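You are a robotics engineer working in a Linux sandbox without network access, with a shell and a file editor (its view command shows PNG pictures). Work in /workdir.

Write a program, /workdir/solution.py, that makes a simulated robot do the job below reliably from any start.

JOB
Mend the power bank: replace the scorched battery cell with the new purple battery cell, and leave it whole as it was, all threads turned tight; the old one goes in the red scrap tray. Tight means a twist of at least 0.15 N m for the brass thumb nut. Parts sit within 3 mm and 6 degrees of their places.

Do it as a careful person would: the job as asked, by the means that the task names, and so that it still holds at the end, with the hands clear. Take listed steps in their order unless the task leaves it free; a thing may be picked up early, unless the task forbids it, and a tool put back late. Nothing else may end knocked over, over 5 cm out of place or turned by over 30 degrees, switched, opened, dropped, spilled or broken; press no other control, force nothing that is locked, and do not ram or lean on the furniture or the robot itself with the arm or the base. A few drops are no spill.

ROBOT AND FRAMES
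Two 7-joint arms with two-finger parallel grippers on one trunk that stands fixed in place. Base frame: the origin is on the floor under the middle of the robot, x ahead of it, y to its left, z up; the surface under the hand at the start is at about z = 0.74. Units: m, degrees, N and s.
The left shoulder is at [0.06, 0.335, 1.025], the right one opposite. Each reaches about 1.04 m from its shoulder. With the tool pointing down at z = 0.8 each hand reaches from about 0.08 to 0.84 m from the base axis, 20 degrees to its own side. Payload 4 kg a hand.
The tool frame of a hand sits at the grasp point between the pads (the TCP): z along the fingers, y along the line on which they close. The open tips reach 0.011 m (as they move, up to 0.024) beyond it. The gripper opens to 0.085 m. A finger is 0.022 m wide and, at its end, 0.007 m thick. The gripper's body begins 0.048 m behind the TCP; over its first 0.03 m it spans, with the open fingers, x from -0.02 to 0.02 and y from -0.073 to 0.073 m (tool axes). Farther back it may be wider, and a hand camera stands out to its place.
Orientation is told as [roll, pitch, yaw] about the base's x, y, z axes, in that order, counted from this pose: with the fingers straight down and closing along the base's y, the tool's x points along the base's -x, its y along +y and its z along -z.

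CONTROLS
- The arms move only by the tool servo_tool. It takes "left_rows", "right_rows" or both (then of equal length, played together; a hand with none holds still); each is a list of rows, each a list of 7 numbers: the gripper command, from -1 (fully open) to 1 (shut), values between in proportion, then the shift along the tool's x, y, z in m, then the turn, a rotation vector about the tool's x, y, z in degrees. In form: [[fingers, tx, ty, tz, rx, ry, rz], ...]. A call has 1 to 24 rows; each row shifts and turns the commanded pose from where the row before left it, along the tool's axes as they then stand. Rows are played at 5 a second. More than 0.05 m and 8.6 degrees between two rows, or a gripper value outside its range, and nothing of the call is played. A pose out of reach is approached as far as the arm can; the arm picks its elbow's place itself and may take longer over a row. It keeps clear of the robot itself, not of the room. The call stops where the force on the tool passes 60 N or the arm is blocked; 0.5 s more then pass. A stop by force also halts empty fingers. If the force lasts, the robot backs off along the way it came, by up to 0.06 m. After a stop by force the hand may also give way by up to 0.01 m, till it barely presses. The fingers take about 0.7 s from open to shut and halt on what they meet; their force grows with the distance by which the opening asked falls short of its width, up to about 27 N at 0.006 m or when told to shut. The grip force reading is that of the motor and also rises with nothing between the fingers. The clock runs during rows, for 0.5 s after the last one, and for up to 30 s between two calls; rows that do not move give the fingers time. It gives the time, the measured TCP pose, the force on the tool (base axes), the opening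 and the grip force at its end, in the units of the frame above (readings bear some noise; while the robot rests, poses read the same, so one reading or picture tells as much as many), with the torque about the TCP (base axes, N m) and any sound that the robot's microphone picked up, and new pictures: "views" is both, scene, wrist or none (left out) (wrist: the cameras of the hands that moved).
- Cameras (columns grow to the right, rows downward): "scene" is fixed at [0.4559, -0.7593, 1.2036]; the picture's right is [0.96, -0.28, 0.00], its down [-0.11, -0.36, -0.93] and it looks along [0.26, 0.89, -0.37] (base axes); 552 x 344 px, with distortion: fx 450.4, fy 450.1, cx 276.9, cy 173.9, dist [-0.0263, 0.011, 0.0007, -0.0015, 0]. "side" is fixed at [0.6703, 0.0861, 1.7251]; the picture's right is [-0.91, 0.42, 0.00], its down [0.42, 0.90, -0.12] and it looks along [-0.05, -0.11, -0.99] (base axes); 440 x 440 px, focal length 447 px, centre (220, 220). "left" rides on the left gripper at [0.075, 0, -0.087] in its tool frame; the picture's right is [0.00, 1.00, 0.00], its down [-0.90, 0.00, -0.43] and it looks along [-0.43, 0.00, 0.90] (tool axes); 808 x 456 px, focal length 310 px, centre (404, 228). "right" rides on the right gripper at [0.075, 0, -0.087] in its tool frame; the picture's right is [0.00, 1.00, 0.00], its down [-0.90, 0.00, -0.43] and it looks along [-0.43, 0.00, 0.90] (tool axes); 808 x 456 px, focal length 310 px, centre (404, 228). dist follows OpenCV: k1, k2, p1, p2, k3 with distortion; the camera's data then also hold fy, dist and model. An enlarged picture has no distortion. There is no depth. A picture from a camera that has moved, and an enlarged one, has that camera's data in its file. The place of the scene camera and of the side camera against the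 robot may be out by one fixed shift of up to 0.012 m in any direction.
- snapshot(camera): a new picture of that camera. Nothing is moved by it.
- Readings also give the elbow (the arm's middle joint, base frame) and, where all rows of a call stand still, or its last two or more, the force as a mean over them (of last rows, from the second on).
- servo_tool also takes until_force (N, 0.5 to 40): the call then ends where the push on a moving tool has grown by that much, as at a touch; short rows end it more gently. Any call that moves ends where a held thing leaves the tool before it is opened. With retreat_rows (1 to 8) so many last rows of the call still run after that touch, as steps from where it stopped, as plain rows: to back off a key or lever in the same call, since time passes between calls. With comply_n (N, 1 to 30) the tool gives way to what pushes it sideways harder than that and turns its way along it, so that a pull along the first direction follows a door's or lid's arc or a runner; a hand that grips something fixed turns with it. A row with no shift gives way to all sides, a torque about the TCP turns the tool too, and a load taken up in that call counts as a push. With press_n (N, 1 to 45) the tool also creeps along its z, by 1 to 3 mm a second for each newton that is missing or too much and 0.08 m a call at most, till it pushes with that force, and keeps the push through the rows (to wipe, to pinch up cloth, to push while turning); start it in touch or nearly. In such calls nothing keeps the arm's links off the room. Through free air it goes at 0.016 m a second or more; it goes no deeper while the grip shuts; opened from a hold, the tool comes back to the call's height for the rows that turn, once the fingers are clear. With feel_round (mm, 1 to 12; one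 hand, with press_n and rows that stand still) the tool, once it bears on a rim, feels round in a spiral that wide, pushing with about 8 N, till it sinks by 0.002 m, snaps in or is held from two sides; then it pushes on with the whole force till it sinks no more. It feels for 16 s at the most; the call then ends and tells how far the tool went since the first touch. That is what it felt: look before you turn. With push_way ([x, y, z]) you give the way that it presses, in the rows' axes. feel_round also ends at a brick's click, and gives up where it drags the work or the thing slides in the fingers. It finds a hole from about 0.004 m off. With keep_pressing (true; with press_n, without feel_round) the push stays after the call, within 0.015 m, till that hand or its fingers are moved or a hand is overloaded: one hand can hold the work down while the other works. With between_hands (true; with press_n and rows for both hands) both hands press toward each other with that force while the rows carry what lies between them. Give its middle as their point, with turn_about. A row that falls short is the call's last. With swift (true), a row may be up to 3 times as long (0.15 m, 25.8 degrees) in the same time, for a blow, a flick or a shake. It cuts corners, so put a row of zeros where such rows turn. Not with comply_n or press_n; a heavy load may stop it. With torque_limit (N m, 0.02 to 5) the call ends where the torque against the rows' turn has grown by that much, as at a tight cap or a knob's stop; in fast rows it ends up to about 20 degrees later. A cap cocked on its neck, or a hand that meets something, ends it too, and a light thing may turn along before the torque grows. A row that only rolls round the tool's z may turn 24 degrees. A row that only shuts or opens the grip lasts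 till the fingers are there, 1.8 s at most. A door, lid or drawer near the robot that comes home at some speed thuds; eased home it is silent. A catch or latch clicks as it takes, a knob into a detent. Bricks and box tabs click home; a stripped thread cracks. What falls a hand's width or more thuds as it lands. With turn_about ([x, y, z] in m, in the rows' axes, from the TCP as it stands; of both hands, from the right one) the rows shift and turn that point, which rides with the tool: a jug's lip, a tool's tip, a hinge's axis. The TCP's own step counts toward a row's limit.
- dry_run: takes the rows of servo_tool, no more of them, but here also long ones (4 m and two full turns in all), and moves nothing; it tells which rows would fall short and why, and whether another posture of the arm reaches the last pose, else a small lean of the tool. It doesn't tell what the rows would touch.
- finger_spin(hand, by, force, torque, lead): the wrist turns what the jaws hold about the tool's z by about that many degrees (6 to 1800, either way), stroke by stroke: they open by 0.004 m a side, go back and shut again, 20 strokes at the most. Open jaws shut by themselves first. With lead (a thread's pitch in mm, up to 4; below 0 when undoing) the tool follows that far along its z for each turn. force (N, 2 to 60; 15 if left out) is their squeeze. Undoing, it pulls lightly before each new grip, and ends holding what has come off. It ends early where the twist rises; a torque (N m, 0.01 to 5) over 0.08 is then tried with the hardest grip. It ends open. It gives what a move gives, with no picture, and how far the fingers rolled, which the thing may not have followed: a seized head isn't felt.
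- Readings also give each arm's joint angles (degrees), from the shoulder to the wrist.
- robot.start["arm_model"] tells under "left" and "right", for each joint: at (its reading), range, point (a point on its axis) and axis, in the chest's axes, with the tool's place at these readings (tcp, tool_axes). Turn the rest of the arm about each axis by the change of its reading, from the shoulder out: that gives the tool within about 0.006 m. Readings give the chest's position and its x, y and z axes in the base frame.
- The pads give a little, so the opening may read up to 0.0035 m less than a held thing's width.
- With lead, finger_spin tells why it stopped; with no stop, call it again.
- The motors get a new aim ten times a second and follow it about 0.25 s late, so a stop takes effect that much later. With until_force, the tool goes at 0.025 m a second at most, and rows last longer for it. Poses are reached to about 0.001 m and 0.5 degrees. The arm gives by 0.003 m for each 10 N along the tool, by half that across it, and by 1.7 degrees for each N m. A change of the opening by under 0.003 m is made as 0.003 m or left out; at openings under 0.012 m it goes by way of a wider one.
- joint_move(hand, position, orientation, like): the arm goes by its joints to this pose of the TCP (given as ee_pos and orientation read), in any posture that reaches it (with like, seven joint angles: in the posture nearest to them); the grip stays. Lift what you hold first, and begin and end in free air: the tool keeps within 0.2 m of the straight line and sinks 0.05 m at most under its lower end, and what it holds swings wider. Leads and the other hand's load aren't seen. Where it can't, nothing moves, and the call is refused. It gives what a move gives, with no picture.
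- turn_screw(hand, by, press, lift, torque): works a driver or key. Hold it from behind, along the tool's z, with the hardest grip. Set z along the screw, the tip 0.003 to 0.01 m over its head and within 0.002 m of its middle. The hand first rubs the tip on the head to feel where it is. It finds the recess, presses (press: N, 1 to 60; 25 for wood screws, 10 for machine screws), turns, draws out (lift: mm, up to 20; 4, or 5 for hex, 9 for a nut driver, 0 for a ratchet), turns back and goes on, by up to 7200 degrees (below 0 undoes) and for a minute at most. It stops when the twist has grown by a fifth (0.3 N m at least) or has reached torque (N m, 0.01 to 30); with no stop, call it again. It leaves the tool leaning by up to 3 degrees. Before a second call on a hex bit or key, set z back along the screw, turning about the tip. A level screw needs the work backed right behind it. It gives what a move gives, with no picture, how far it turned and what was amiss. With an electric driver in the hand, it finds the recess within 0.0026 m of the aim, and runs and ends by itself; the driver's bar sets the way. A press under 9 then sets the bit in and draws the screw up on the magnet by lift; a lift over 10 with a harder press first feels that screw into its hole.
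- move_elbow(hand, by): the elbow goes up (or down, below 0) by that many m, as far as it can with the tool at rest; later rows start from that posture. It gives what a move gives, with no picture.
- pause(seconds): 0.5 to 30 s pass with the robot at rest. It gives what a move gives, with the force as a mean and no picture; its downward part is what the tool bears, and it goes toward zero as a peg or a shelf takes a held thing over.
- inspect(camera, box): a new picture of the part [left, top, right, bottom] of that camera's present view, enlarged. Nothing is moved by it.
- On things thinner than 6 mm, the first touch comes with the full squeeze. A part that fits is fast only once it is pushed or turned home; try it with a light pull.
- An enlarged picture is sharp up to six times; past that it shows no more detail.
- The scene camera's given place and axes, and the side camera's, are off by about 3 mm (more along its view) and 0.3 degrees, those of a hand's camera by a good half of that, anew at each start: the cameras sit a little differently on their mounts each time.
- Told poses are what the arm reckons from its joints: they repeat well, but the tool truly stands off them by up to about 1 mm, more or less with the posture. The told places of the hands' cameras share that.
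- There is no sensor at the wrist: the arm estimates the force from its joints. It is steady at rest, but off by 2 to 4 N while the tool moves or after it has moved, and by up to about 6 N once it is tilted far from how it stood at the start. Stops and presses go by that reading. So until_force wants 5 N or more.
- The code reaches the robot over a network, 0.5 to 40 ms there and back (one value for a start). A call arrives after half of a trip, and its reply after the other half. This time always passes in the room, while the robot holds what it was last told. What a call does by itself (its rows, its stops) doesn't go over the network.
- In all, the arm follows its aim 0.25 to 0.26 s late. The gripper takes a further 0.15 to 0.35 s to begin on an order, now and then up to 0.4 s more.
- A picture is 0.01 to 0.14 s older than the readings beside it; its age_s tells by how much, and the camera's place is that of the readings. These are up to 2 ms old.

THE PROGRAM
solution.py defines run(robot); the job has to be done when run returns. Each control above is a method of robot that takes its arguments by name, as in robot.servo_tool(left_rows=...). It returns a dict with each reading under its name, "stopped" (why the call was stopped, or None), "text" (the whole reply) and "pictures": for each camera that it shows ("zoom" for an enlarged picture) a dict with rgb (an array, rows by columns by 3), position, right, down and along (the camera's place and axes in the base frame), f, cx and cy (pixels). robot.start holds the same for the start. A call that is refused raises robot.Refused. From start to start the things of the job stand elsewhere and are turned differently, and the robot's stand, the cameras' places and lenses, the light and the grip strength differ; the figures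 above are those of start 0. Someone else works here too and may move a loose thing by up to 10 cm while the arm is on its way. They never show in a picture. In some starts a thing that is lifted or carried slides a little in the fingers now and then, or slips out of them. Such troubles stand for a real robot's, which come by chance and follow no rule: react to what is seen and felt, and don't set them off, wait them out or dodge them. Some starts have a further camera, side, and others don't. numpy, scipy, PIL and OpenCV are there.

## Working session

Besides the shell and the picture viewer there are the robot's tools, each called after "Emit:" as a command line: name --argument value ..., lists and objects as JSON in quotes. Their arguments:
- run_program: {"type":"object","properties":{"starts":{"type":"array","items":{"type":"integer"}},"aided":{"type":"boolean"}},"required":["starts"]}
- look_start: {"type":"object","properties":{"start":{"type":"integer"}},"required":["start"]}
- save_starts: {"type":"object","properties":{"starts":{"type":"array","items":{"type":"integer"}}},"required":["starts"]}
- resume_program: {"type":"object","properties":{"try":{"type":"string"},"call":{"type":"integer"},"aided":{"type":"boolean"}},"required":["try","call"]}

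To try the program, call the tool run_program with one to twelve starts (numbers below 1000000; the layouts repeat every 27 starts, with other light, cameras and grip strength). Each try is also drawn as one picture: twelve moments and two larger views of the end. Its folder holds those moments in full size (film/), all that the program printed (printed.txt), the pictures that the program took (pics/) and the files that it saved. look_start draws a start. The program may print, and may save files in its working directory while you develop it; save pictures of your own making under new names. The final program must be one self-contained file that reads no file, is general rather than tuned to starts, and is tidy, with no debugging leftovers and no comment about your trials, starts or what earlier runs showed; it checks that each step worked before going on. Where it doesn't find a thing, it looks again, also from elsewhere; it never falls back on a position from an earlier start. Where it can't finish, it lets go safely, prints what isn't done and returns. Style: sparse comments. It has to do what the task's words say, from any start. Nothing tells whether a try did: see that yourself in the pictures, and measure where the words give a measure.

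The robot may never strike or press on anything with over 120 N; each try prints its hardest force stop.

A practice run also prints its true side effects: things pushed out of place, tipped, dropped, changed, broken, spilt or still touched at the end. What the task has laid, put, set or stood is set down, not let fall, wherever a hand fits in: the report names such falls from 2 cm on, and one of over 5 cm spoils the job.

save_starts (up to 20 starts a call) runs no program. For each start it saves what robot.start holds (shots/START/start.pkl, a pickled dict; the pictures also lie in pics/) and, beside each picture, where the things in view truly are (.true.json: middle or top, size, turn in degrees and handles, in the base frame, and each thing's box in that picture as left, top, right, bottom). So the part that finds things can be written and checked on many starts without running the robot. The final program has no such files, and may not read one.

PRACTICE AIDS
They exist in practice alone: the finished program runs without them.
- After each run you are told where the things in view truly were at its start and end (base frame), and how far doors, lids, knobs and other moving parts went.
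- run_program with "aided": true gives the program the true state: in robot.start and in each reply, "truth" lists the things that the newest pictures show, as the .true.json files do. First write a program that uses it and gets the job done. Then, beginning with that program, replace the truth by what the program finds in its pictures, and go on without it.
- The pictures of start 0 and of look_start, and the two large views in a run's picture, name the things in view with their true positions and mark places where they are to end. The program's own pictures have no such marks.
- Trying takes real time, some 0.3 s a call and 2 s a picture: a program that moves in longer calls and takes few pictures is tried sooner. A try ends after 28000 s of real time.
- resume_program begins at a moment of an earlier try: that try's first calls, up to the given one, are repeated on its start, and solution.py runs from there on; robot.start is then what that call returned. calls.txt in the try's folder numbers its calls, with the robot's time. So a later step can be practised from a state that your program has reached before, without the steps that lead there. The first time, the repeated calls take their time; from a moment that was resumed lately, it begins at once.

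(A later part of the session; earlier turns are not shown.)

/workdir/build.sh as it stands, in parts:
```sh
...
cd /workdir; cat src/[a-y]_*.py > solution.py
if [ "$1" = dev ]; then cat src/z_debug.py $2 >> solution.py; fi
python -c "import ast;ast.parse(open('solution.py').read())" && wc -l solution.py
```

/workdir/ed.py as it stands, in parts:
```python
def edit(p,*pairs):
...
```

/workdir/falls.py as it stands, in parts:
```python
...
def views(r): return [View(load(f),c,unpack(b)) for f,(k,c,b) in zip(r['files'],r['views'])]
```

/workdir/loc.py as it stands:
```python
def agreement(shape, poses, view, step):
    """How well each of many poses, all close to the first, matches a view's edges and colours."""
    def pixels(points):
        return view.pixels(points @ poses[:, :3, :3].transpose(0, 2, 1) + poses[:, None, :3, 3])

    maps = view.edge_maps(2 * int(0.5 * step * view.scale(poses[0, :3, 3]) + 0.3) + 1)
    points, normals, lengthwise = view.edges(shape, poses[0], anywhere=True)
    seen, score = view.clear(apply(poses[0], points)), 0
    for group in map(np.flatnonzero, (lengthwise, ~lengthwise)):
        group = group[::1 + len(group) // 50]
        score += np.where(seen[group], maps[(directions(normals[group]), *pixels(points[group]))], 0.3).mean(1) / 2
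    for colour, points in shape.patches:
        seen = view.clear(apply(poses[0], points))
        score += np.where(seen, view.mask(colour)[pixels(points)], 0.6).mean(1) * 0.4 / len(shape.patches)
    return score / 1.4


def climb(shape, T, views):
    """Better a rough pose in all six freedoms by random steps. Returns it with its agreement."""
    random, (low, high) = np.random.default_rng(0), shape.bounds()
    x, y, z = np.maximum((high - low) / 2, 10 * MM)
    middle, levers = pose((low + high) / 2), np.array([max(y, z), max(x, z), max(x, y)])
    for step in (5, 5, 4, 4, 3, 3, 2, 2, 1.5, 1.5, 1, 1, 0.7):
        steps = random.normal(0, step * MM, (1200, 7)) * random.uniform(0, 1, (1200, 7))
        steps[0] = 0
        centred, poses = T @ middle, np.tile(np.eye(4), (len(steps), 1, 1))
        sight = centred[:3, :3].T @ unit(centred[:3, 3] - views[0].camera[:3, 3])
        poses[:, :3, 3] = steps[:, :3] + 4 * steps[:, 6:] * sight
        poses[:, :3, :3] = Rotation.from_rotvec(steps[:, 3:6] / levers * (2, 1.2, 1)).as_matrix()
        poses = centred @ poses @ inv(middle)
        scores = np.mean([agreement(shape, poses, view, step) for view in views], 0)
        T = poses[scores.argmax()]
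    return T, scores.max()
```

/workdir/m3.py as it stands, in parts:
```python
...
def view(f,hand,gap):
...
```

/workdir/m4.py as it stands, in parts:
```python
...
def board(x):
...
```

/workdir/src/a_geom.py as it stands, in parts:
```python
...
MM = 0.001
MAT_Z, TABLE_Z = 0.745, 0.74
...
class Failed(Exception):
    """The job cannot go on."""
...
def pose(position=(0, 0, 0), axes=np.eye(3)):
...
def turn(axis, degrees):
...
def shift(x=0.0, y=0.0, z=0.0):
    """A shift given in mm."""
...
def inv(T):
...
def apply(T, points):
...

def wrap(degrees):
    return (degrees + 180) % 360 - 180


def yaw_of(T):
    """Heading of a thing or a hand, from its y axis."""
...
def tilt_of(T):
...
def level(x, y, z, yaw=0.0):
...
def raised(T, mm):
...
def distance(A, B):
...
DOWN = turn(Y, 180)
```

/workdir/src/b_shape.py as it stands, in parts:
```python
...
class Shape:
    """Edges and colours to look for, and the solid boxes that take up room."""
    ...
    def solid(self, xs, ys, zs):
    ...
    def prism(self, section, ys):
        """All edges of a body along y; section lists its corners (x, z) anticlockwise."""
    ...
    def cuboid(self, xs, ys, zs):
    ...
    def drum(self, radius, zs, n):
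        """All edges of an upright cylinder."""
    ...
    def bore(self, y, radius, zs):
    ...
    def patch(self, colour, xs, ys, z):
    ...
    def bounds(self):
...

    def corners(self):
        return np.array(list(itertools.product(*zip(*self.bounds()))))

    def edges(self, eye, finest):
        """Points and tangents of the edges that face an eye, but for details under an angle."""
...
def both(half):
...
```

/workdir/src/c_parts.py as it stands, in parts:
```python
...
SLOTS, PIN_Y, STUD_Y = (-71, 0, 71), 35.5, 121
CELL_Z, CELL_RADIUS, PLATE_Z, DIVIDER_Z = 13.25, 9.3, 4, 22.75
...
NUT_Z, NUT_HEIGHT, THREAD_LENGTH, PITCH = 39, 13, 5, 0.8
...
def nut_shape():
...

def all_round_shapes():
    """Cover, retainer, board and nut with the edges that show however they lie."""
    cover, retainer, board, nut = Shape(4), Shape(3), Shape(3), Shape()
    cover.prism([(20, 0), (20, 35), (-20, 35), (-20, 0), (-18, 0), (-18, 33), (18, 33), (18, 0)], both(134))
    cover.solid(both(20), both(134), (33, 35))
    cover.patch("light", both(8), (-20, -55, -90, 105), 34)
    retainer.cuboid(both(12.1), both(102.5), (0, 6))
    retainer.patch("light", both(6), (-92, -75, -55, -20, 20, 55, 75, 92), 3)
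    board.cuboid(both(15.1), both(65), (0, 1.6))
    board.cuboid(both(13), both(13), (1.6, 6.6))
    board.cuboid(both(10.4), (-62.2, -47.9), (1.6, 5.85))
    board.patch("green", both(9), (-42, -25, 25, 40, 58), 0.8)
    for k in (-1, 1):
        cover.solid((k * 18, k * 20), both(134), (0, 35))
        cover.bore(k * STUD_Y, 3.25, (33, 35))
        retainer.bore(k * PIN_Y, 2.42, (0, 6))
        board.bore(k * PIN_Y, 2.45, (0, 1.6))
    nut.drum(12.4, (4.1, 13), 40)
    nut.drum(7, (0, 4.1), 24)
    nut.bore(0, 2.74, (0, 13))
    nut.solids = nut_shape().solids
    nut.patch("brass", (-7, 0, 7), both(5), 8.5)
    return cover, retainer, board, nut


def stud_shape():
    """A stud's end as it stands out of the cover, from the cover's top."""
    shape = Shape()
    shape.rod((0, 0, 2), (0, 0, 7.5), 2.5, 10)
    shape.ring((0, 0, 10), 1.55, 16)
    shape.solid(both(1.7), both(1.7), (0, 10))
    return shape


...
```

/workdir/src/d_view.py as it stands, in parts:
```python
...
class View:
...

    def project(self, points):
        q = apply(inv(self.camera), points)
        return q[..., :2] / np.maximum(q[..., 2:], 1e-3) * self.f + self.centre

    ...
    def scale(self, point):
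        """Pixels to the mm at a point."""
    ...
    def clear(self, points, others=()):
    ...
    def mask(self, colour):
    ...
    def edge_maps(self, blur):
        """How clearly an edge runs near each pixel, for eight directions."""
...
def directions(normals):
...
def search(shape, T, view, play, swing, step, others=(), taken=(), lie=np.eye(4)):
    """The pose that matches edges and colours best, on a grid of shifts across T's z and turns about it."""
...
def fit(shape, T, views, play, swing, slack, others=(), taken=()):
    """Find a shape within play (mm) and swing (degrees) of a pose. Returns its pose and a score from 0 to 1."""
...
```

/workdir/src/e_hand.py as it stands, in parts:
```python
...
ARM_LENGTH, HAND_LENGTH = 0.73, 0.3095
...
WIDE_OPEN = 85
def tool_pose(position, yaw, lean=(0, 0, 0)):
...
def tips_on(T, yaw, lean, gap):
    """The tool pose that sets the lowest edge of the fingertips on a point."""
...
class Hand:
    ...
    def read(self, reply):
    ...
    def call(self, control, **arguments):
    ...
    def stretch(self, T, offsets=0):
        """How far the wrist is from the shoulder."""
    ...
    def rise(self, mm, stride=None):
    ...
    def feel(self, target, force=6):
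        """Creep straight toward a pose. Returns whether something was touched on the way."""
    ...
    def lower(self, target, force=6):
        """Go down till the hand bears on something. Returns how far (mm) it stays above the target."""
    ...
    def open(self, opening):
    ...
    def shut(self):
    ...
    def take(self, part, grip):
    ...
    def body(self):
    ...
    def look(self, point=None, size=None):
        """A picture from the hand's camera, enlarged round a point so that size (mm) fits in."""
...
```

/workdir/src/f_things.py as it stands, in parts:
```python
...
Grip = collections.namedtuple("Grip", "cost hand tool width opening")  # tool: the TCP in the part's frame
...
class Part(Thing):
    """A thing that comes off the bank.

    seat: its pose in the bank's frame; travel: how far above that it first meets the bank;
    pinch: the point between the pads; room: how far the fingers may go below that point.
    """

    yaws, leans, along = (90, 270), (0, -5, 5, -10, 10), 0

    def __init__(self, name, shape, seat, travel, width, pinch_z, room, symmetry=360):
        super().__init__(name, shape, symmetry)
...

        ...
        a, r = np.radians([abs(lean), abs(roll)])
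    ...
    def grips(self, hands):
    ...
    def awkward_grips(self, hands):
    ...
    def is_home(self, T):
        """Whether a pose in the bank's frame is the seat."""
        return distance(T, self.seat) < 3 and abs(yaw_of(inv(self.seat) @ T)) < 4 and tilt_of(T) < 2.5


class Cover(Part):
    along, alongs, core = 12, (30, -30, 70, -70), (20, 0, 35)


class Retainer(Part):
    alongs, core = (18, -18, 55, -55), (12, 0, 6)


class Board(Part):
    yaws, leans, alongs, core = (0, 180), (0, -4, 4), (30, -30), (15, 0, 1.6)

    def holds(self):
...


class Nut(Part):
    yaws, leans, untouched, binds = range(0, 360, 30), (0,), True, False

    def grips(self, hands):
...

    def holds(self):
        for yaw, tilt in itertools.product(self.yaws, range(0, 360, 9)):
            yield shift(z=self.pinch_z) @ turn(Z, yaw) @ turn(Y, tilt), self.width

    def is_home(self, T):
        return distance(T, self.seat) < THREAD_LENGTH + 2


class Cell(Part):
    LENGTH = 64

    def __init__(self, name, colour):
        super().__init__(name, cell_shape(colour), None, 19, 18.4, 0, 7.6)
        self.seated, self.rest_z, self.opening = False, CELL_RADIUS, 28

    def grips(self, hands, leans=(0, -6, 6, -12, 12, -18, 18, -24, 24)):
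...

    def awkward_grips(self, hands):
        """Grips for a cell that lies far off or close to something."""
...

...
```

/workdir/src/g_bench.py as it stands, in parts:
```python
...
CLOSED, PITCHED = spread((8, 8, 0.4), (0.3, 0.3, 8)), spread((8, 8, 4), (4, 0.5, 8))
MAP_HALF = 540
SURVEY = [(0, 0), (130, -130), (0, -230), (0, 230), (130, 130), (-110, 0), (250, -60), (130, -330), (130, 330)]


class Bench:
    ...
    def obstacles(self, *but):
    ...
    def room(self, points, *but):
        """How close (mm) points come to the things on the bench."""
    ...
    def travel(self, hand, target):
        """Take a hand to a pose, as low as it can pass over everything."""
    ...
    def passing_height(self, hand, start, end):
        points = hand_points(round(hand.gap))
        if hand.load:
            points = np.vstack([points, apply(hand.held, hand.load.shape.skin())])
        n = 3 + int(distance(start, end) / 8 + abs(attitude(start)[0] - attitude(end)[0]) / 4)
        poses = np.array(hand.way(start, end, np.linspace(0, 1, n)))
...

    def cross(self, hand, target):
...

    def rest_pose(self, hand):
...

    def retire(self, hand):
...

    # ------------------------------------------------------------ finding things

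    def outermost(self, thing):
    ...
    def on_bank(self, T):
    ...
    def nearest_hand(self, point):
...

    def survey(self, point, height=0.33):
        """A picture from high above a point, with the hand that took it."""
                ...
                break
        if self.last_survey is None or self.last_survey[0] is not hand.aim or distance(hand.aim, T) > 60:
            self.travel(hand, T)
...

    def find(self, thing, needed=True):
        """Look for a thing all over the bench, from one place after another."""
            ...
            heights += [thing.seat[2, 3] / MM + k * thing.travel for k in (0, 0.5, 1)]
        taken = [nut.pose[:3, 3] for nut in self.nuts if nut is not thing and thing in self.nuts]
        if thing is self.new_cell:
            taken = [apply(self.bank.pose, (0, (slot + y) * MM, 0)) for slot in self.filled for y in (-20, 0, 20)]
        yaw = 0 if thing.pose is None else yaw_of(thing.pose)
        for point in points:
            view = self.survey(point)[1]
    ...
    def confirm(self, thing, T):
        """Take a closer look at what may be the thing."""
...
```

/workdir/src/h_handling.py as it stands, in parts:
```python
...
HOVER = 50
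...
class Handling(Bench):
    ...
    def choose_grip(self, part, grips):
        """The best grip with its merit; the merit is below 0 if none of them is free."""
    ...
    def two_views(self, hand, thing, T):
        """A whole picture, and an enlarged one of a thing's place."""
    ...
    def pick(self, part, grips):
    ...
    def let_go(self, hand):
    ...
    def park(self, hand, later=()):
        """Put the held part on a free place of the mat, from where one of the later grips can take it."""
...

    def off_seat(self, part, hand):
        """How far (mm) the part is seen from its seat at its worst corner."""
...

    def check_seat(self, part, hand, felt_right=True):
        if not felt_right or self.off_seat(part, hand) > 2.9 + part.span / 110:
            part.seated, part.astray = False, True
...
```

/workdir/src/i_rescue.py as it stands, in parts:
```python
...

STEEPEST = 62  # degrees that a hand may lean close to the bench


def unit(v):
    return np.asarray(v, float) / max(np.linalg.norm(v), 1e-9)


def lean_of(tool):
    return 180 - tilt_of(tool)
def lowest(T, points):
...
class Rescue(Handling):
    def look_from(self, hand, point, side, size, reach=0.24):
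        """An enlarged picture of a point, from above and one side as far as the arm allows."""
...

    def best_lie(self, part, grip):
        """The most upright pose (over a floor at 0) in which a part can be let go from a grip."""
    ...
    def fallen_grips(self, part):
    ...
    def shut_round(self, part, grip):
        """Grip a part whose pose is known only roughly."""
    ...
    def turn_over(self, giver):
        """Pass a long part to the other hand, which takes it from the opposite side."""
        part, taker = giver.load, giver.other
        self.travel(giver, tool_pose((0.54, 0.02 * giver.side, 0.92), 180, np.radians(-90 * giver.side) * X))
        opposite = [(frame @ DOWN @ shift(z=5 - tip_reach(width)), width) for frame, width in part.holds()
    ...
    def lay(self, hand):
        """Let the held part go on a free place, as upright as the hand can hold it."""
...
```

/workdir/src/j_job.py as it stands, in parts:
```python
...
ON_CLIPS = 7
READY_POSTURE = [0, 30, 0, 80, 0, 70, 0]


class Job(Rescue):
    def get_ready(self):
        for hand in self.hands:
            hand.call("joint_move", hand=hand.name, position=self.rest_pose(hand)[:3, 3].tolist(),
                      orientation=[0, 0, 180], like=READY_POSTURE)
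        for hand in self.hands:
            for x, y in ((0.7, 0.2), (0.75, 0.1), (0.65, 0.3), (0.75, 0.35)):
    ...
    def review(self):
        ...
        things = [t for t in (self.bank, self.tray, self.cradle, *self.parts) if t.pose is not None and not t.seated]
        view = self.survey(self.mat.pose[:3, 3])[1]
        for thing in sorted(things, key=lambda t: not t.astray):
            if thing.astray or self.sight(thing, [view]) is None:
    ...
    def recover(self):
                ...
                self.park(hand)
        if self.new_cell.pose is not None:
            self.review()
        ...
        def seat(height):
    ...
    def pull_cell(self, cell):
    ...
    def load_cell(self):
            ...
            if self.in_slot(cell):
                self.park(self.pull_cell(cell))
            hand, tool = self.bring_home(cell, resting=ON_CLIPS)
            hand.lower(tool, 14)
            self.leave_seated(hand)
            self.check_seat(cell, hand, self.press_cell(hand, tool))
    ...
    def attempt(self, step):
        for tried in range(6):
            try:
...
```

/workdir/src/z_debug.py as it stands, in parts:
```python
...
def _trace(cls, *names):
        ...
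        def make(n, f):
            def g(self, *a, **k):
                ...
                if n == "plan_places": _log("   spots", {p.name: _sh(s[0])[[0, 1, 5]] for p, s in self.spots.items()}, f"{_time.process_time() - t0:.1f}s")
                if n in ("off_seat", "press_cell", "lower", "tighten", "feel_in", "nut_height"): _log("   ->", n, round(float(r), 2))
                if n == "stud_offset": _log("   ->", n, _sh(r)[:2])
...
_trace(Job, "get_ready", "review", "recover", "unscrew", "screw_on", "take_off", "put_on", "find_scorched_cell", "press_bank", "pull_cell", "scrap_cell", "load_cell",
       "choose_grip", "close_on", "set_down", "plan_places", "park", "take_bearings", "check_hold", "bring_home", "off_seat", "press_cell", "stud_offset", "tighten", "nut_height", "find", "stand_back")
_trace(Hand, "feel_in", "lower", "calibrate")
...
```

```bash
cd /workdir && cat > /tmp/e.py <<'E'
from ed import edit
edit('src/a_geom.py',('''def wrap(degrees):''','''def unit(v):
    return np.asarray(v, float) / max(np.linalg.norm(v), 1e-9)


def wrap(degrees):'''))
edit('src/b_shape.py',('''    def corners(self):''','''    def middle(self):
        return np.mean(self.bounds(), 0)

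    def corners(self):'''))
s=open('src/c_parts.py').read()
a,b=s.index('def all_round_shapes'),s.index('def stud_shape')
s=s[:a]+'''def whole_cover():
    """The whole shapes have the edges that show however a part lies."""
    shape = Shape(4)
    shape.prism([(20, 0), (20, 35), (-20, 35), (-20, 0), (-18, 0), (-18, 33), (18, 33), (18, 0)], both(134))
    shape.solid(both(20), both(134), (33, 35))
    for k in (-1, 1):
        shape.solid((k * 18, k * 20), both(134), (0, 35))
        shape.bore(k * STUD_Y, 3.25, (33, 35))
    shape.patch("light", both(8), (-20, -55, -90, 105), 34)
    return shape


def whole_retainer():
    shape = Shape(3)
    shape.cuboid(both(12.1), both(102.5), (0, 6))
    for y in both(PIN_Y):
        shape.bore(y, 2.42, (0, 6))
    shape.patch("light", both(6), (-92, -75, -55, -20, 20, 55, 75, 92), 3)
    return shape


def whole_board():
    shape = Shape(3)
    shape.cuboid(both(15.1), both(65), (0, 1.6))
    shape.cuboid(both(13), both(13), (1.6, 6.6))
    shape.cuboid(both(10.4), (-62.2, -47.9), (1.6, 5.85))
    for y in both(PIN_Y):
        shape.bore(y, 2.45, (0, 1.6))
    shape.patch("green", both(9), (-42, -25, 25, 40, 58), 0.8)
    return shape


def whole_nut():
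    shape = Shape()
    shape.solids = nut_shape().solids
    shape.drum(12.4, (4.1, 13), 40)
    shape.drum(7, (0, 4.1), 24)
    shape.bore(0, 2.74, (0, 13))
    shape.patch("brass", (-7, 0, 7), both(5), 8.5)
    return shape


'''+s[b:]
open('src/c_parts.py','w').write(s)
open('src/d_view.py','a').write('''

def agreement(shape, poses, view, step):
    """How well each of many poses, all close to the first, matches a view's edges and colours (0 to 1)."""
    def pixels(points):
        return view.pixels(points @ poses[:, :3, :3].transpose(0, 2, 1) + poses[:, None, :3, 3])

    maps = view.edge_maps(2 * int(0.5 * step * view.scale(poses[0, :3, 3]) + 0.3) + 1)
    points, normals, lengthwise = view.edges(shape, poses[0], anywhere=True)
    seen, score = view.clear(apply(poses[0], points)), np.zeros(len(poses))
    for group in map(np.flatnonzero, (lengthwise, ~lengthwise)):
        group = group[::1 + len(group) // 50]
        matched = maps[(directions(normals[group]), *pixels(points[group]))]
        score += np.where(seen[group], matched, 0.3).sum(1) * 0.36 / max(len(group), 1)
    for colour, points in shape.patches:
        seen = view.clear(apply(poses[0], points))
        score += np.where(seen, view.mask(colour)[pixels(points)], 0.6).mean(1) * 0.28 / len(shape.patches)
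    return score


def climb(shape, T, views):
    """Better a rough pose in all six freedoms by random steps, the longest along the first view's line of sight."""
    random, middle = np.random.default_rng(0), pose(shape.middle())
    x, y, z = np.maximum(np.ptp(shape.bounds(), axis=0) / 2, 10 * MM)
    levers = np.array([max(y, z) / 2, max(x, z) / 1.2, max(x, y)])
    for step in (5, 5, 4, 4, 3, 3, 2, 2, 1.5, 1.5, 1, 1, 0.7):
        steps = random.normal(0, step * MM, (1200, 7)) * random.uniform(0, 1, (1200, 7))
        steps[0] = 0
        sight = unit(apply(inv(T @ middle), views[0].camera[:3, 3]))
        moves = np.tile(np.eye(4), (len(steps), 1, 1))
        moves[:, :3, 3] = steps[:, :3] + 4 * steps[:, 6:] * sight
        moves[:, :3, :3] = Rotation.from_rotvec(steps[:, 3:6] / levers).as_matrix()
        poses = T @ middle @ moves @ inv(middle)
        scores = np.mean([agreement(shape, poses, view, step) for view in views], 0)
        T = poses[scores.argmax()]
    return T, scores.max()
''')
edit('src/f_things.py',
('''    pinch: the point between the pads; room: how far the fingers may go below that point.
    """

    yaws, leans, along = (90, 270), (0, -5, 5, -10, 10), 0
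''','''    pinch_z: the height of the point between the pads; room: how far the fingers may go below that point;
    lies: the attitudes in which it is looked for after a fall; core: half width, bottom and top of its body.
    """

    yaws, leans, along = (90, 270), (0, -5, 5, -10, 10), 0
    lies = [turn(Y, roll) for roll in range(0, 360, 45)]
'''),
('''    along, alongs, core = 12, (30, -30, 70, -70), (20, 0, 35)
''','''    along, alongs, core, whole = 12, (30, -30, 70, -70), (20, 0, 35), whole_cover()
'''),
('''    alongs, core = (18, -18, 55, -55), (12, 0, 6)
''','''    alongs, core, whole, lies = (18, -18, 55, -55), (12, 0, 6), whole_retainer(), Part.lies[:4]

    def tidy(self, T, up=Z):
        """Both faces are alike, so the upper one counts as the top."""
        return T if T[:3, 2] @ up >= 0 else T @ shift(z=6) @ DOWN
'''),
('''    yaws, leans, alongs, core = (0, 180), (0, -4, 4), (30, -30), (15, 0, 1.6)
''','''    yaws, leans, alongs, core, whole = (0, 180), (0, -4, 4), (30, -30), (15, 0, 1.6), whole_board()
'''),
('''    yaws, leans, untouched, binds = range(0, 360, 30), (0,), True, False
''','''    yaws, whole, untouched, binds = range(0, 360, 30), whole_nut(), True, False
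'''),
('''        for yaw, tilt in itertools.product(self.yaws, range(0, 360, 9)):
            yield shift(z=self.pinch_z) @ turn(Z, yaw) @ turn(Y, tilt), self.width

    def is_home(self, T):
        return distance(T, self.seat) < THREAD_LENGTH + 2
''','''        for yaw, tilt in itertools.product(self.yaws, range(0, 360, 9)):
            yield shift(z=self.pinch_z) @ turn(Z, yaw) @ turn(Y, tilt), self.width
        for yaw, side in itertools.product(self.yaws, (-90, 90)):
            yield shift(z=NUT_HEIGHT / 2) @ turn(Z, yaw) @ turn(X, side), NUT_HEIGHT

    def is_home(self, T):
        return distance(T, self.seat) < THREAD_LENGTH + 2 and tilt_of(T) < 8
'''),
('''    LENGTH = 64

''','''    LENGTH = 64
    lies = [turn(Z, yaw) @ turn(X, pitch) for yaw in (0, 180) for pitch in (0, -25, 25)]

'''),
('''        self.seated, self.rest_z, self.opening = False, CELL_RADIUS, 28
''','''        self.seated, self.rest_z, self.opening, self.whole = False, CELL_RADIUS, 28, self.shape
'''))
E
python /tmp/e.py; cat ed.py; cat fake.py; cat /tmp/f2.py
```

```text
def edit(p,*pairs):
    p='/workdir/'+p;s=open(p).read()
    for a,b in pairs:
        if isinstance(a,tuple): i=s.index(a[0]);j=s.index(a[1],i);s=s[:i]+b+s[j:]
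        else:
            assert s.count(a)==1,(p,a,s.count(a));s=s.replace(a,b)
    open(p,'w').write(s)
import sys,time,os
exec(open('/workdir/dev.py').read())
def layout(k):
    seen={}
    for f in glob.glob(f'/workdir/shots/{k}/pics/*.true.json'):
        for t in json.load(open(f))['things']:
            if 'centre' in t: seen[t['name']]=t
    b=seen['power bank cover']['centre'];P={}
    P['bank']=level(b[0],b[1],MAT_Z);P['mat']=level(b[0]+.01,b[1],MAT_Z);P['cradle']=level(b[0]+.07,b[1]-.2,MAT_Z)
    t=seen.get('red scrap tray',dict(centre=[b[0]+.082,b[1]+.19],yaw=-90));P['tray']=level(*t['centre'][:2],MAT_Z,t['yaw']+90)
    t=seen['purple battery cell'];P['new cell']=level(*t['centre'],t['yaw']+90)
    return P
class Fake:
    class Refused(Exception): pass
    def __init__(s,k):
        s.start=pickle.load(open(f'/workdir/shots/{k}/start.pkl','rb'));s.r=dict(s.start);s.t=0;s.T={};s.width=0;s.maxs=0
        for n in('left','right'):
            s.T[n]=pose(s.r[n+'_ee_pos'],Rotation.from_euler('xyz',s.r[n+'_orientation'],degrees=True).as_matrix())@DOWN
        s.yaw={}
    def rep(s,**k):
        for n,T in s.T.items():
            s.r[n+'_ee_pos']=list(T[:3,3]);s.r[n+'_orientation']=list(Rotation.from_matrix((T@DOWN)[:3,:3]).as_euler('xyz',degrees=True))
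            if n in s.yaw: s.r[n+'_joint angles']=[0]*6+[(s.yaw[n]-200)*.8 if n=='right' else (160-s.yaw[n])*.8]
        return {**s.r,'text':'','stopped':None,'time':s.t,**k}
    def joint_move(s,hand,position,orientation,like):
        s.T[hand]=tool_pose(position,orientation[2]);s.yaw[hand]=orientation[2];s.t+=14;return s.rep()
    def servo_tool(s,left_rows=None,right_rows=None,**k):
        n,rows=('left',left_rows) if left_rows else ('right',right_rows);assert 1<=len(rows)<=24
        for r in rows:
            assert np.linalg.norm(r[1:4])<=.05 and (np.linalg.norm(r[4:])<=8.6 or (np.linalg.norm(r[4:6])<1e-6 and abs(r[6])<24)) and -1<=r[0]<=1,r
            s.T[n]=s.T[n]@twist(np.r_[r[1:4],np.radians(r[4:])]);s.yaw[n]+=wrap(attitude(s.T[n])[0]-s.yaw[n])
            assert abs(s.yaw[n]-(200 if n=='right' else 160))<165,s.yaw
            h=getattr(job,n);st=h.stretch(s.T[n]);s.maxs=max(s.maxs,st)
            if st>.735: print('   OUT OF REACH',n,sh(s.T[n]),round(st,3))
        g=(1-rows[-1][0])/2*85;s.r[n+'_finger_gap']=(max(g,(h.load and h.grip.width) or s.widths.get(n,0)) if g==0 else g)*MM
        s.n1=getattr(s,'n1',0)+1 if len(rows)==1 else 0;s.r[n+'_wrist_torque']=[0,0,.03*s.n1];s.t+=.2*len(rows)+.6;return s.rep()
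    def finger_spin(s,hand,by,**k):
        s.t+=50
        if by>0: s.r[hand+'_finger_gap']=.036;return s.rep(stopped='the twist rose to the torque asked for')
        return s.rep()
class V:
    def colour_match(s,*a): return 1
    def share(s,c,p): return 0 if c=='red' else float(np.linalg.norm(p.mean(0)[:2]-job.bank.pose[:2,3]-(0,SL*MM))>.03)
def look(s,*a): global npic;npic+=1;return V()
Hand.look=look;Hand.calibrate=lambda s:True
def lower(s,target,force=0): s.feel(target);return 0
Hand.lower=lower
def fit(shape,T,views,play,*a,**k):
    if play>100:
        for t in [job.mat,job.bank,job.tray,job.cradle,job.new_cell]:
            if t.shape.rods is shape.rods: return P[t.name],1
        if shape is job.cover.shape: return P['bank']@job.cover.seat,1
    return T,1
cg=Job.choose_grip
def choose(s,part,grips):
    t=time.time();r=cg(s,part,grips)
    if r[1]:
        robot.widths[r[1].hand.name]=r[1].width
        if V1 or r[0]<4 or part is s.new_cell: print('   grip',part.name,round(r[0],1),r[1].hand.name,'cost',round(r[1].cost,1),'yaw/lean',round(attitude(part.pose@r[1].tool)[0]),np.degrees(attitude(part.pose@r[1].tool)[1]),r[1].opening,f'{time.time()-t:.1f}s')
    else: print('   no grip',part.name)
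    return r
Job.choose_grip=choose
def plan_view(job,extra):
    im=np.full((640,420,3),235,np.uint8)
    def px(p): q=apply(inv(job.mat.pose),p);return np.c_[q[:,0]*1000+150,320-q[:,1]*1000].astype(np.int32)
    def poly(s,T,c,fill=True):
        h=cv2.convexHull(px(apply(T,s.skin(1))));cv2.fillConvexPoly(im,h,c) if fill else cv2.polylines(im,[h],True,c)
    poly(job.mat.outline(),job.mat.pose,(120,160,220))
    for t,c in((job.bank,(40,40,40)),(job.tray,(200,40,40)),(job.cradle,(240,170,190)),(job.new_cell,(140,60,200))): poly(t.outline(),t.pose,c)
    for p,(T,z) in job.spots.items(): poly(p.outline(),T,dict(cover=(150,150,150),retainer=(255,255,240),board=(30,130,60),nut=(230,200,0))[p.name]);poly(*z,(0,0,0),False)
    cv2.putText(im,extra,(5,20),0,.7,(0,0,0),2);return im
pl=Job.plan_places
def plan(s):
    t=time.time();pl(s);ims.append(plan_view(s,str(k)));print(f'   plan {time.time()-t:.1f}s',len(s.spots))
Job.plan_places=plan
ims=[];V1=len(sys.argv)==2
for k in map(int,sys.argv[1:]) if len(sys.argv)>1 else range(27):
    SL=(0,71,-71)[k%3] if 'END' in os.environ else 0;P=layout(k);robot=Fake(k);robot.widths={};job=Job(robot);npic=0;print('layout',k)
    for name,step in job.steps():
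        try: step()
        except (Setback,Failed) as e: print('   FAIL',name,e);break
    job.stand_back();print(f'   time {robot.t:.0f} pics {npic} max stretch {robot.maxs:.3f}')
save(ims,cols=min(7,len(ims)),w=280)
src=open('/workdir/fake.py').read()
exec(src[:src.index('ims=[];V1')])
import time
ims=[];V1=True
for k in (0,5,18):
    SL=0;P=layout(k);robot=Fake(k);robot.widths={};job=Job(robot);npic=0
    for name,step in job.steps()[:4]: step()
    for part in (job.board,job.retainer,job.cover):
        t=time.time();G=job.fallen_grips(part);print(part.name,len(G),time.time()-t)
        grip=job.choose_grip(part,[g for g in G if abs(g.tool[1,3])>.015])[1];hand=grip.hand;hand.open(grip.opening);job.travel(hand,part.pose@grip.tool@shift(z=-50))
        hand.take(part,job.shut_round(part,grip));robot.widths[hand.other.name]=grip.width
        hand=job.turn_over(hand);print(sh(hand.aim),sh(hand.grip.tool),sh(grip.tool))
        half, low, high = part.core;flip = shift(z=low + high) @ turn(Y, 180)
        hand.take(part, hand.grip._replace(tool=inv(flip) @ hand.grip.tool));part.pose=hand.pose@hand.held
        job.lay(hand);print(sh(part.pose));part.astray=False
        for side in ((-0.55, 0), (0, 0.55), (0.55, 0), (0, -0.55)):
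            h=job.nearest_hand(part.pose[:3,3]);job.look_from(h,part.pose[:3,3],np.array(side),100);print('   ',side,((h.aim@h.mount)[:3,3]-part.pose[:3,3]),round(attitude(h.aim)[0]),round(lean_of(h.aim)))
```

```bash
cd /workdir && grep -n "def whole_\|def agreement\|def climb\|def unit\|def middle\|lies\b" src/*.py
```

```text
src/a_geom.py:61:def unit(v):
src/b_shape.py:38:        """A circle round a cylinder that lies along y; end tells which way its end face looks."""
src/b_shape.py:92:    def middle(self):
src/c_parts.py:104:def whole_cover():
src/c_parts.py:105:    """The whole shapes have the edges that show however a part lies."""
src/c_parts.py:116:def whole_retainer():
src/c_parts.py:125:def whole_board():
src/c_parts.py:136:def whole_nut():
src/d_view.py:206:def agreement(shape, poses, view, step):
src/d_view.py:224:def climb(shape, T, views):
src/f_things.py:30:    lies: the attitudes in which it is looked for after a fall; core: half width, bottom and top of its body.
src/f_things.py:34:    lies = [turn(Y, roll) for roll in range(0, 360, 45)]
src/f_things.py:58:        """Ways to pinch the part however it lies: a frame (z outward, y along the closing) and the width there."""
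src/f_things.py:76:    alongs, core, whole, lies = (18, -18, 55, -55), (12, 0, 6), whole_retainer(), Part.lies[:4]
src/f_things.py:110:    lies = [turn(Z, yaw) @ turn(X, pitch) for yaw in (0, 180) for pitch in (0, -25, 25)]
src/f_things.py:121:        """Grips for a cell that lies far off or close to something."""
src/h_handling.py:76:        """Put the held part down at a pose and see that it lies there."""
src/h_handling.py:109:        """A grip with which a part can be put at a pose; one that lies awkwardly is first laid on the mat."""
src/h_handling.py:117:            raise Setback(f"the {part.name} cannot be brought to its place from where it lies")
src/i_rescue.py:8:def unit(v):
src/j_job.py:325:        print("Done: the new cell is in, the bank is shut tight and the scorched cell lies in the tray.")
```

```bash
cd /workdir && cat > /tmp/e.py <<'E'
from ed import edit
edit('src/d_view.py',('''    def project(self, points):''','''    def behind(self, things):
        view = copy.copy(self)
        view.blockers = self.blockers + things
        return view

    def project(self, points):'''))
edit('src/f_things.py',
(('''        """Whether a pose in the bank's frame is the seat."""''','\n\nclass Cover'),
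'''        """Whether a pose in the bank's frame is the seat, as closely as the camera can tell."""
        corners = self.shape.corners()
        return np.linalg.norm(apply(T, corners) - apply(self.seat, corners), axis=1).max() / MM < 2.9 + self.span / 110
'''))
edit('src/h_handling.py',
(('    def off_seat(self, part, hand):','    def check_seat'),'''    def looks_seated(self, part, hand):
        views = self.two_views(hand, part, part.pose)
        T, score = fit(part.shape, part.pose, views[::-1], 6, 4, PITCHED,
                       others=[(self.bank.shape, self.bank.pose)] if part is self.new_cell else ())
        bank = self.sight(self.bank, views)
        return score >= part.sure and bank is not None and part.is_home(inv(bank) @ part.tidy(T))

'''),
('''        if not felt_right or self.off_seat(part, hand) > 2.9 + part.span / 110:''','''        if not felt_right or not self.looks_seated(part, hand):'''))
edit('src/g_bench.py',
('''MAP_HALF = 540
''','''MAP_HALF = 540
READY_POSTURE = [0, 30, 0, 80, 0, 70, 0]
'''),
('''    # ------------------------------------------------------------ finding things
''','''    def straighten(self, hand):
        """Bring an arm to its rest pose by its joints, which undoes any drift of its posture."""
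        hand.call("joint_move", hand=hand.name, position=self.rest_pose(hand)[:3, 3].tolist(),
                  orientation=[0, 0, 180], like=READY_POSTURE)

    # ------------------------------------------------------------ finding things
'''),
('''        taken = [nut.pose[:3, 3] for nut in self.nuts if nut is not thing and thing in self.nuts]
        if thing is self.new_cell:
            taken = [apply(self.bank.pose, (0, (slot + y) * MM, 0)) for slot in self.filled for y in (-20, 0, 20)]
        yaw = 0 if thing.pose is None else yaw_of(thing.pose)
''','''        taken, yaw = self.look_alikes(thing), 0 if thing.pose is None else yaw_of(thing.pose)
'''),
('''    def find(self, thing, needed=True):''','''    def look_alikes(self, thing):
        """Points where something else could be taken for a thing."""
        if thing in self.nuts:
            return [apply(self.board.pose, (0, -0.055, 0)), *(n.pose[:3, 3] for n in self.nuts if n is not thing)]
        spots = itertools.product(self.filled if thing is self.new_cell else (), (-20, 0, 20))
        return [apply(self.bank.pose, np.array((0, slot + y, CELL_Z)) * MM) for slot, y in spots]

    def find(self, thing, needed=True):'''))
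edit('src/j_job.py',
('''READY_POSTURE = [0, 30, 0, 80, 0, 70, 0]
''',''),
('''            hand.call("joint_move", hand=hand.name, position=self.rest_pose(hand)[:3, 3].tolist(),
                      orientation=[0, 0, 180], like=READY_POSTURE)
''','''            self.straighten(hand)
'''),
(('        view = self.survey(self.mat.pose[:3, 3])[1]\n        for thing in sorted','        if self.new_cell.pose is not None:'),
'''        fallen = [t for t in things if t in self.parts and (t.astray or tilt_of(t.pose) > FLAT)]
        view = self.survey(self.mat.pose[:3, 3])[1]
        missing = [t for t in things if t not in fallen and self.sight(t, [view]) is None]
        for part in fallen:
            self.retrieve(part)
        for thing in missing:
            if self.sight(thing, [view]) is None:
                self.find(thing, needed=thing is not self.cradle)
        self.spots, self.blocked = {}, []
        for part in fallen + missing:
            if part in self.parts:
                self.set_right(part)

    def recover(self):
        for hand in self.hands:
            if not hand.load:
                self.let_go(hand)
        for hand in self.hands:
            if hand.load:
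                self.put_away(hand)
'''),
('''                if hand.load:
                    self.park(hand)
            except''','''                if hand.load:
                    self.put_away(hand)
            except'''),
('''                self.park(self.pull_cell(cell))
''','''                self.park(self.pull_cell(cell))
            elif self.on_bank(cell.pose):
                self.park(self.pick(cell, cell.awkward_grips(self.hands)))
'''),
('for tried in range(6):','for tried in range(8):'))
edit('src/i_rescue.py',
(('STEEPEST = 62','def lean_of'),'''STEEPEST = 62  # degrees that a hand may lean close to the bench
FLAT = 6
SIDE_VIEWS = np.array([(-80, 0, 0), (50, 110, 0), (50, -110, 0)]) * MM


'''),
(('    def look_from(','    def best_lie'),'''    def rough_poses(self, part, view, taken):
        """The best match near the last known place for each way of lying, on the mat and on the bank."""
        shape, poses = part.whole, []
        for lie, height in itertools.product(part.lies, (MAT_Z, MAT_Z + 0.03)):
            lie = lie @ pose(-shape.middle())
            T = level(*part.pose[:2, 3], height - lowest(lie, shape.skin()), yaw_of(part.pose))
            poses.append(search(shape, T, view, 140, 90, 3 if part in self.nuts else 4, taken=taken, lie=lie))
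        return poses

    def judge(self, part, T, views):
        """A rough pose made fine, with its score and its rank.

        An underside fits wherever the top does, so more edges in sight rank higher, and overlap ranks lower.
        """
        T, score = climb(part.whole, T, views)
        points = apply(T, np.vstack([part.whole.skin(), part.whole.middle()]))
        score -= 0.02 * max(0, -1.5 - min(self.room(points, part), (points[:, 2].min() - TABLE_Z) / MM))
        return T, score, score + 0.2 * np.log(1 + sum(len(view.edges(part.whole, T)[0]) for view in views))

    def locate(self, part):
        """Find a part near its last known place, however it lies. Returns whether it was found."""
        shape, taken, part.astray = part.whole, self.look_alikes(part), True
        known = [(t.shape, t.pose) for t in self.obstacles()]
        for aside in (0, *SIDE_VIEWS[1:]):
            views = [self.survey(part.pose[:3, 3] + aside)[1].behind(known)]
            poses = self.rough_poses(part, views[0], taken)
            point = apply(max(poses, key=lambda T: agreement(shape, T[None], views[0], 3)[0]), shape.middle())
            for side in SIDE_VIEWS:
                hand = self.nearest_hand(point + side)
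                self.travel(hand, self.outlook(hand, point + side, 0.24))
                hand.open(WIDE_OPEN)
                views.append(hand.look(point, 0.7 * part.span + 70).behind(known))
            T, score, _ = max((self.judge(part, T, views) for T in poses), key=lambda result: result[2])
            if score > part.sure + 0.12:
                T = part.tidy(T)
                if tilt_of(T) > FLAT or not any(self.confirm(part, T @ turn(Z, yaw)) for yaw in (0, 180)):
                    part.pose, part.astray = T, False
                return True
            taken.append(point)
        return False

    def retrieve(self, part):
        if not self.locate(part):
            self.find(part)
            self.locate(part)
            part.astray = False

    def lies_well(self, part):
        flat = tilt_of(part.pose) < FLAT and part.pose[2, 3] < MAT_Z + 3 * MM
        return part.seated or part in self.cells or flat and self.choose_grip(part, part.grips(self.hands))[0] > -3

    def set_right(self, part):
        """See to it that a part lies flat and upright where it can be gripped."""
        for _ in range(6):
            if self.lies_well(part):
                return
            self.start_afresh(self.hands)
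            merit, grip = self.choose_grip(part, self.fallen_grips(part))
            if merit < 0:
                self.drag(part)
            else:
                hand = grip.hand
                hand.open(grip.opening)
                self.travel(hand, part.pose @ grip.tool @ shift(z=-HOVER))
                hand.take(part, self.shut_round(part, grip))
                hand.rise(30, stride=6)
                self.lay(self.turn_over(hand) if lean_of(grip.tool) > 135 and part not in self.nuts else hand)
            self.start_afresh(self.hands)
            self.retrieve(part)
        raise Failed(f"the {part.name} cannot be laid straight")

    def start_afresh(self, hands):
        for hand in hands:
            self.retire(hand)
            self.straighten(hand)

    def drag(self, part):
        """Draw a part out of a tight spot with the shut fingertips."""
        skin = apply(part.pose, part.shape.skin())
        top = pose(apply(part.pose, part.shape.middle()) + min(np.ptp(skin[:, 2]) / 2, 0.012) * Z)
        grip = self.choose_grip(part, [
            Grip(0.05 * abs(lean), hand, inv(part.pose) @ tips_on(top, yaw, lean, 0), 0, 0)
            for hand, yaw, lean in itertools.product(self.hands, range(75, 290, 15), (0, -15, 15, -30, 30))])[1]
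        if grip is None:
            raise Failed(f"the {part.name} is out of reach")
        way = max((turn(Z, angle)[:3, 0] * 0.026 for angle in range(0, 360, 15)),
                  key=lambda way: sum(min(self.room(skin + s * way, part), 16) for s in (0.2, 0.6, 1)))
        hand, tool = grip.hand, part.pose @ grip.tool
        hand.shut()
        self.travel(hand, raised(tool, HOVER))
        hand.lower(raised(tool, -20))
        hand.feel(pose(way) @ raised(hand.aim, -1.5), 25)
        hand.rise(HOVER)

'''),
('''        self.travel(giver, tool_pose((0.54, 0.02''','''        self.start_afresh([giver])
        self.travel(giver, tool_pose((0.54, 0.02'''))
open('src/i_rescue.py','a').write('''
    def put_away(self, hand):
        if tilt_of(self.best_lie(hand.load, hand.grip)) > FLAT:
            self.lay(hand)
        else:
            self.park(hand)
''')
edit('src/g_bench.py',
(('    def survey(self, point, height=0.33):','        if self.last_survey is None or'),'''    def outlook(self, hand, point, height):
        """A tool pose that has the camera over a point, or as nearly so as the arm can reach."""
        outward = unit(np.cross(point - hand.shoulder, Z))
        for lean in np.radians(np.arange(12, 60, 4)):
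            T = tool_pose((0, 0, 0), 180, lean * outward)
            T[:3, 3] = np.r_[point[:2], MAT_Z] - apply(T @ hand.mount, (0, -0.2 * height, height))
            if hand.stretch(T) < ARM_LENGTH - 0.02:
                break
        return T

    def survey(self, point, height=0.33):
        """A picture from high above a point, with the hand that took it."""
        hand = self.nearest_hand(point)
        T = self.outlook(hand, point, height)
'''))
edit('src/z_debug.py',('"off_seat", "press_cell", "lower"','"looks_seated", "press_cell", "lower"'),('"bring_home", "off_seat",','"bring_home", "looks_seated", "locate", "set_right", "drag", "lay", "turn_over", "shut_round",'))
E
python /tmp/e.py && sed -i 's/off_seat/looks_seated/g' sm.sh && ./build.sh && sed -n '/def best_lie/,$p' src/i_rescue.py | head -5; grep -n "self.board.pose" src/*.py
```

```text
2077 solution.py
    def best_lie(self, part, grip):
        """The most upright pose (over a floor at 0) in which a part can be let go from a grip."""
        lean, skin = attitude(grip.tool)[1], part.shape.skin()
        for share in np.linspace(0, 1, 31):
            T = pose(axes=Rotation.from_rotvec(-share * lean).as_matrix())
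src/g_bench.py:180:            return [apply(self.board.pose, (0, -0.055, 0)), *(n.pose[:3, 3] for n in self.nuts if n is not thing)]
```

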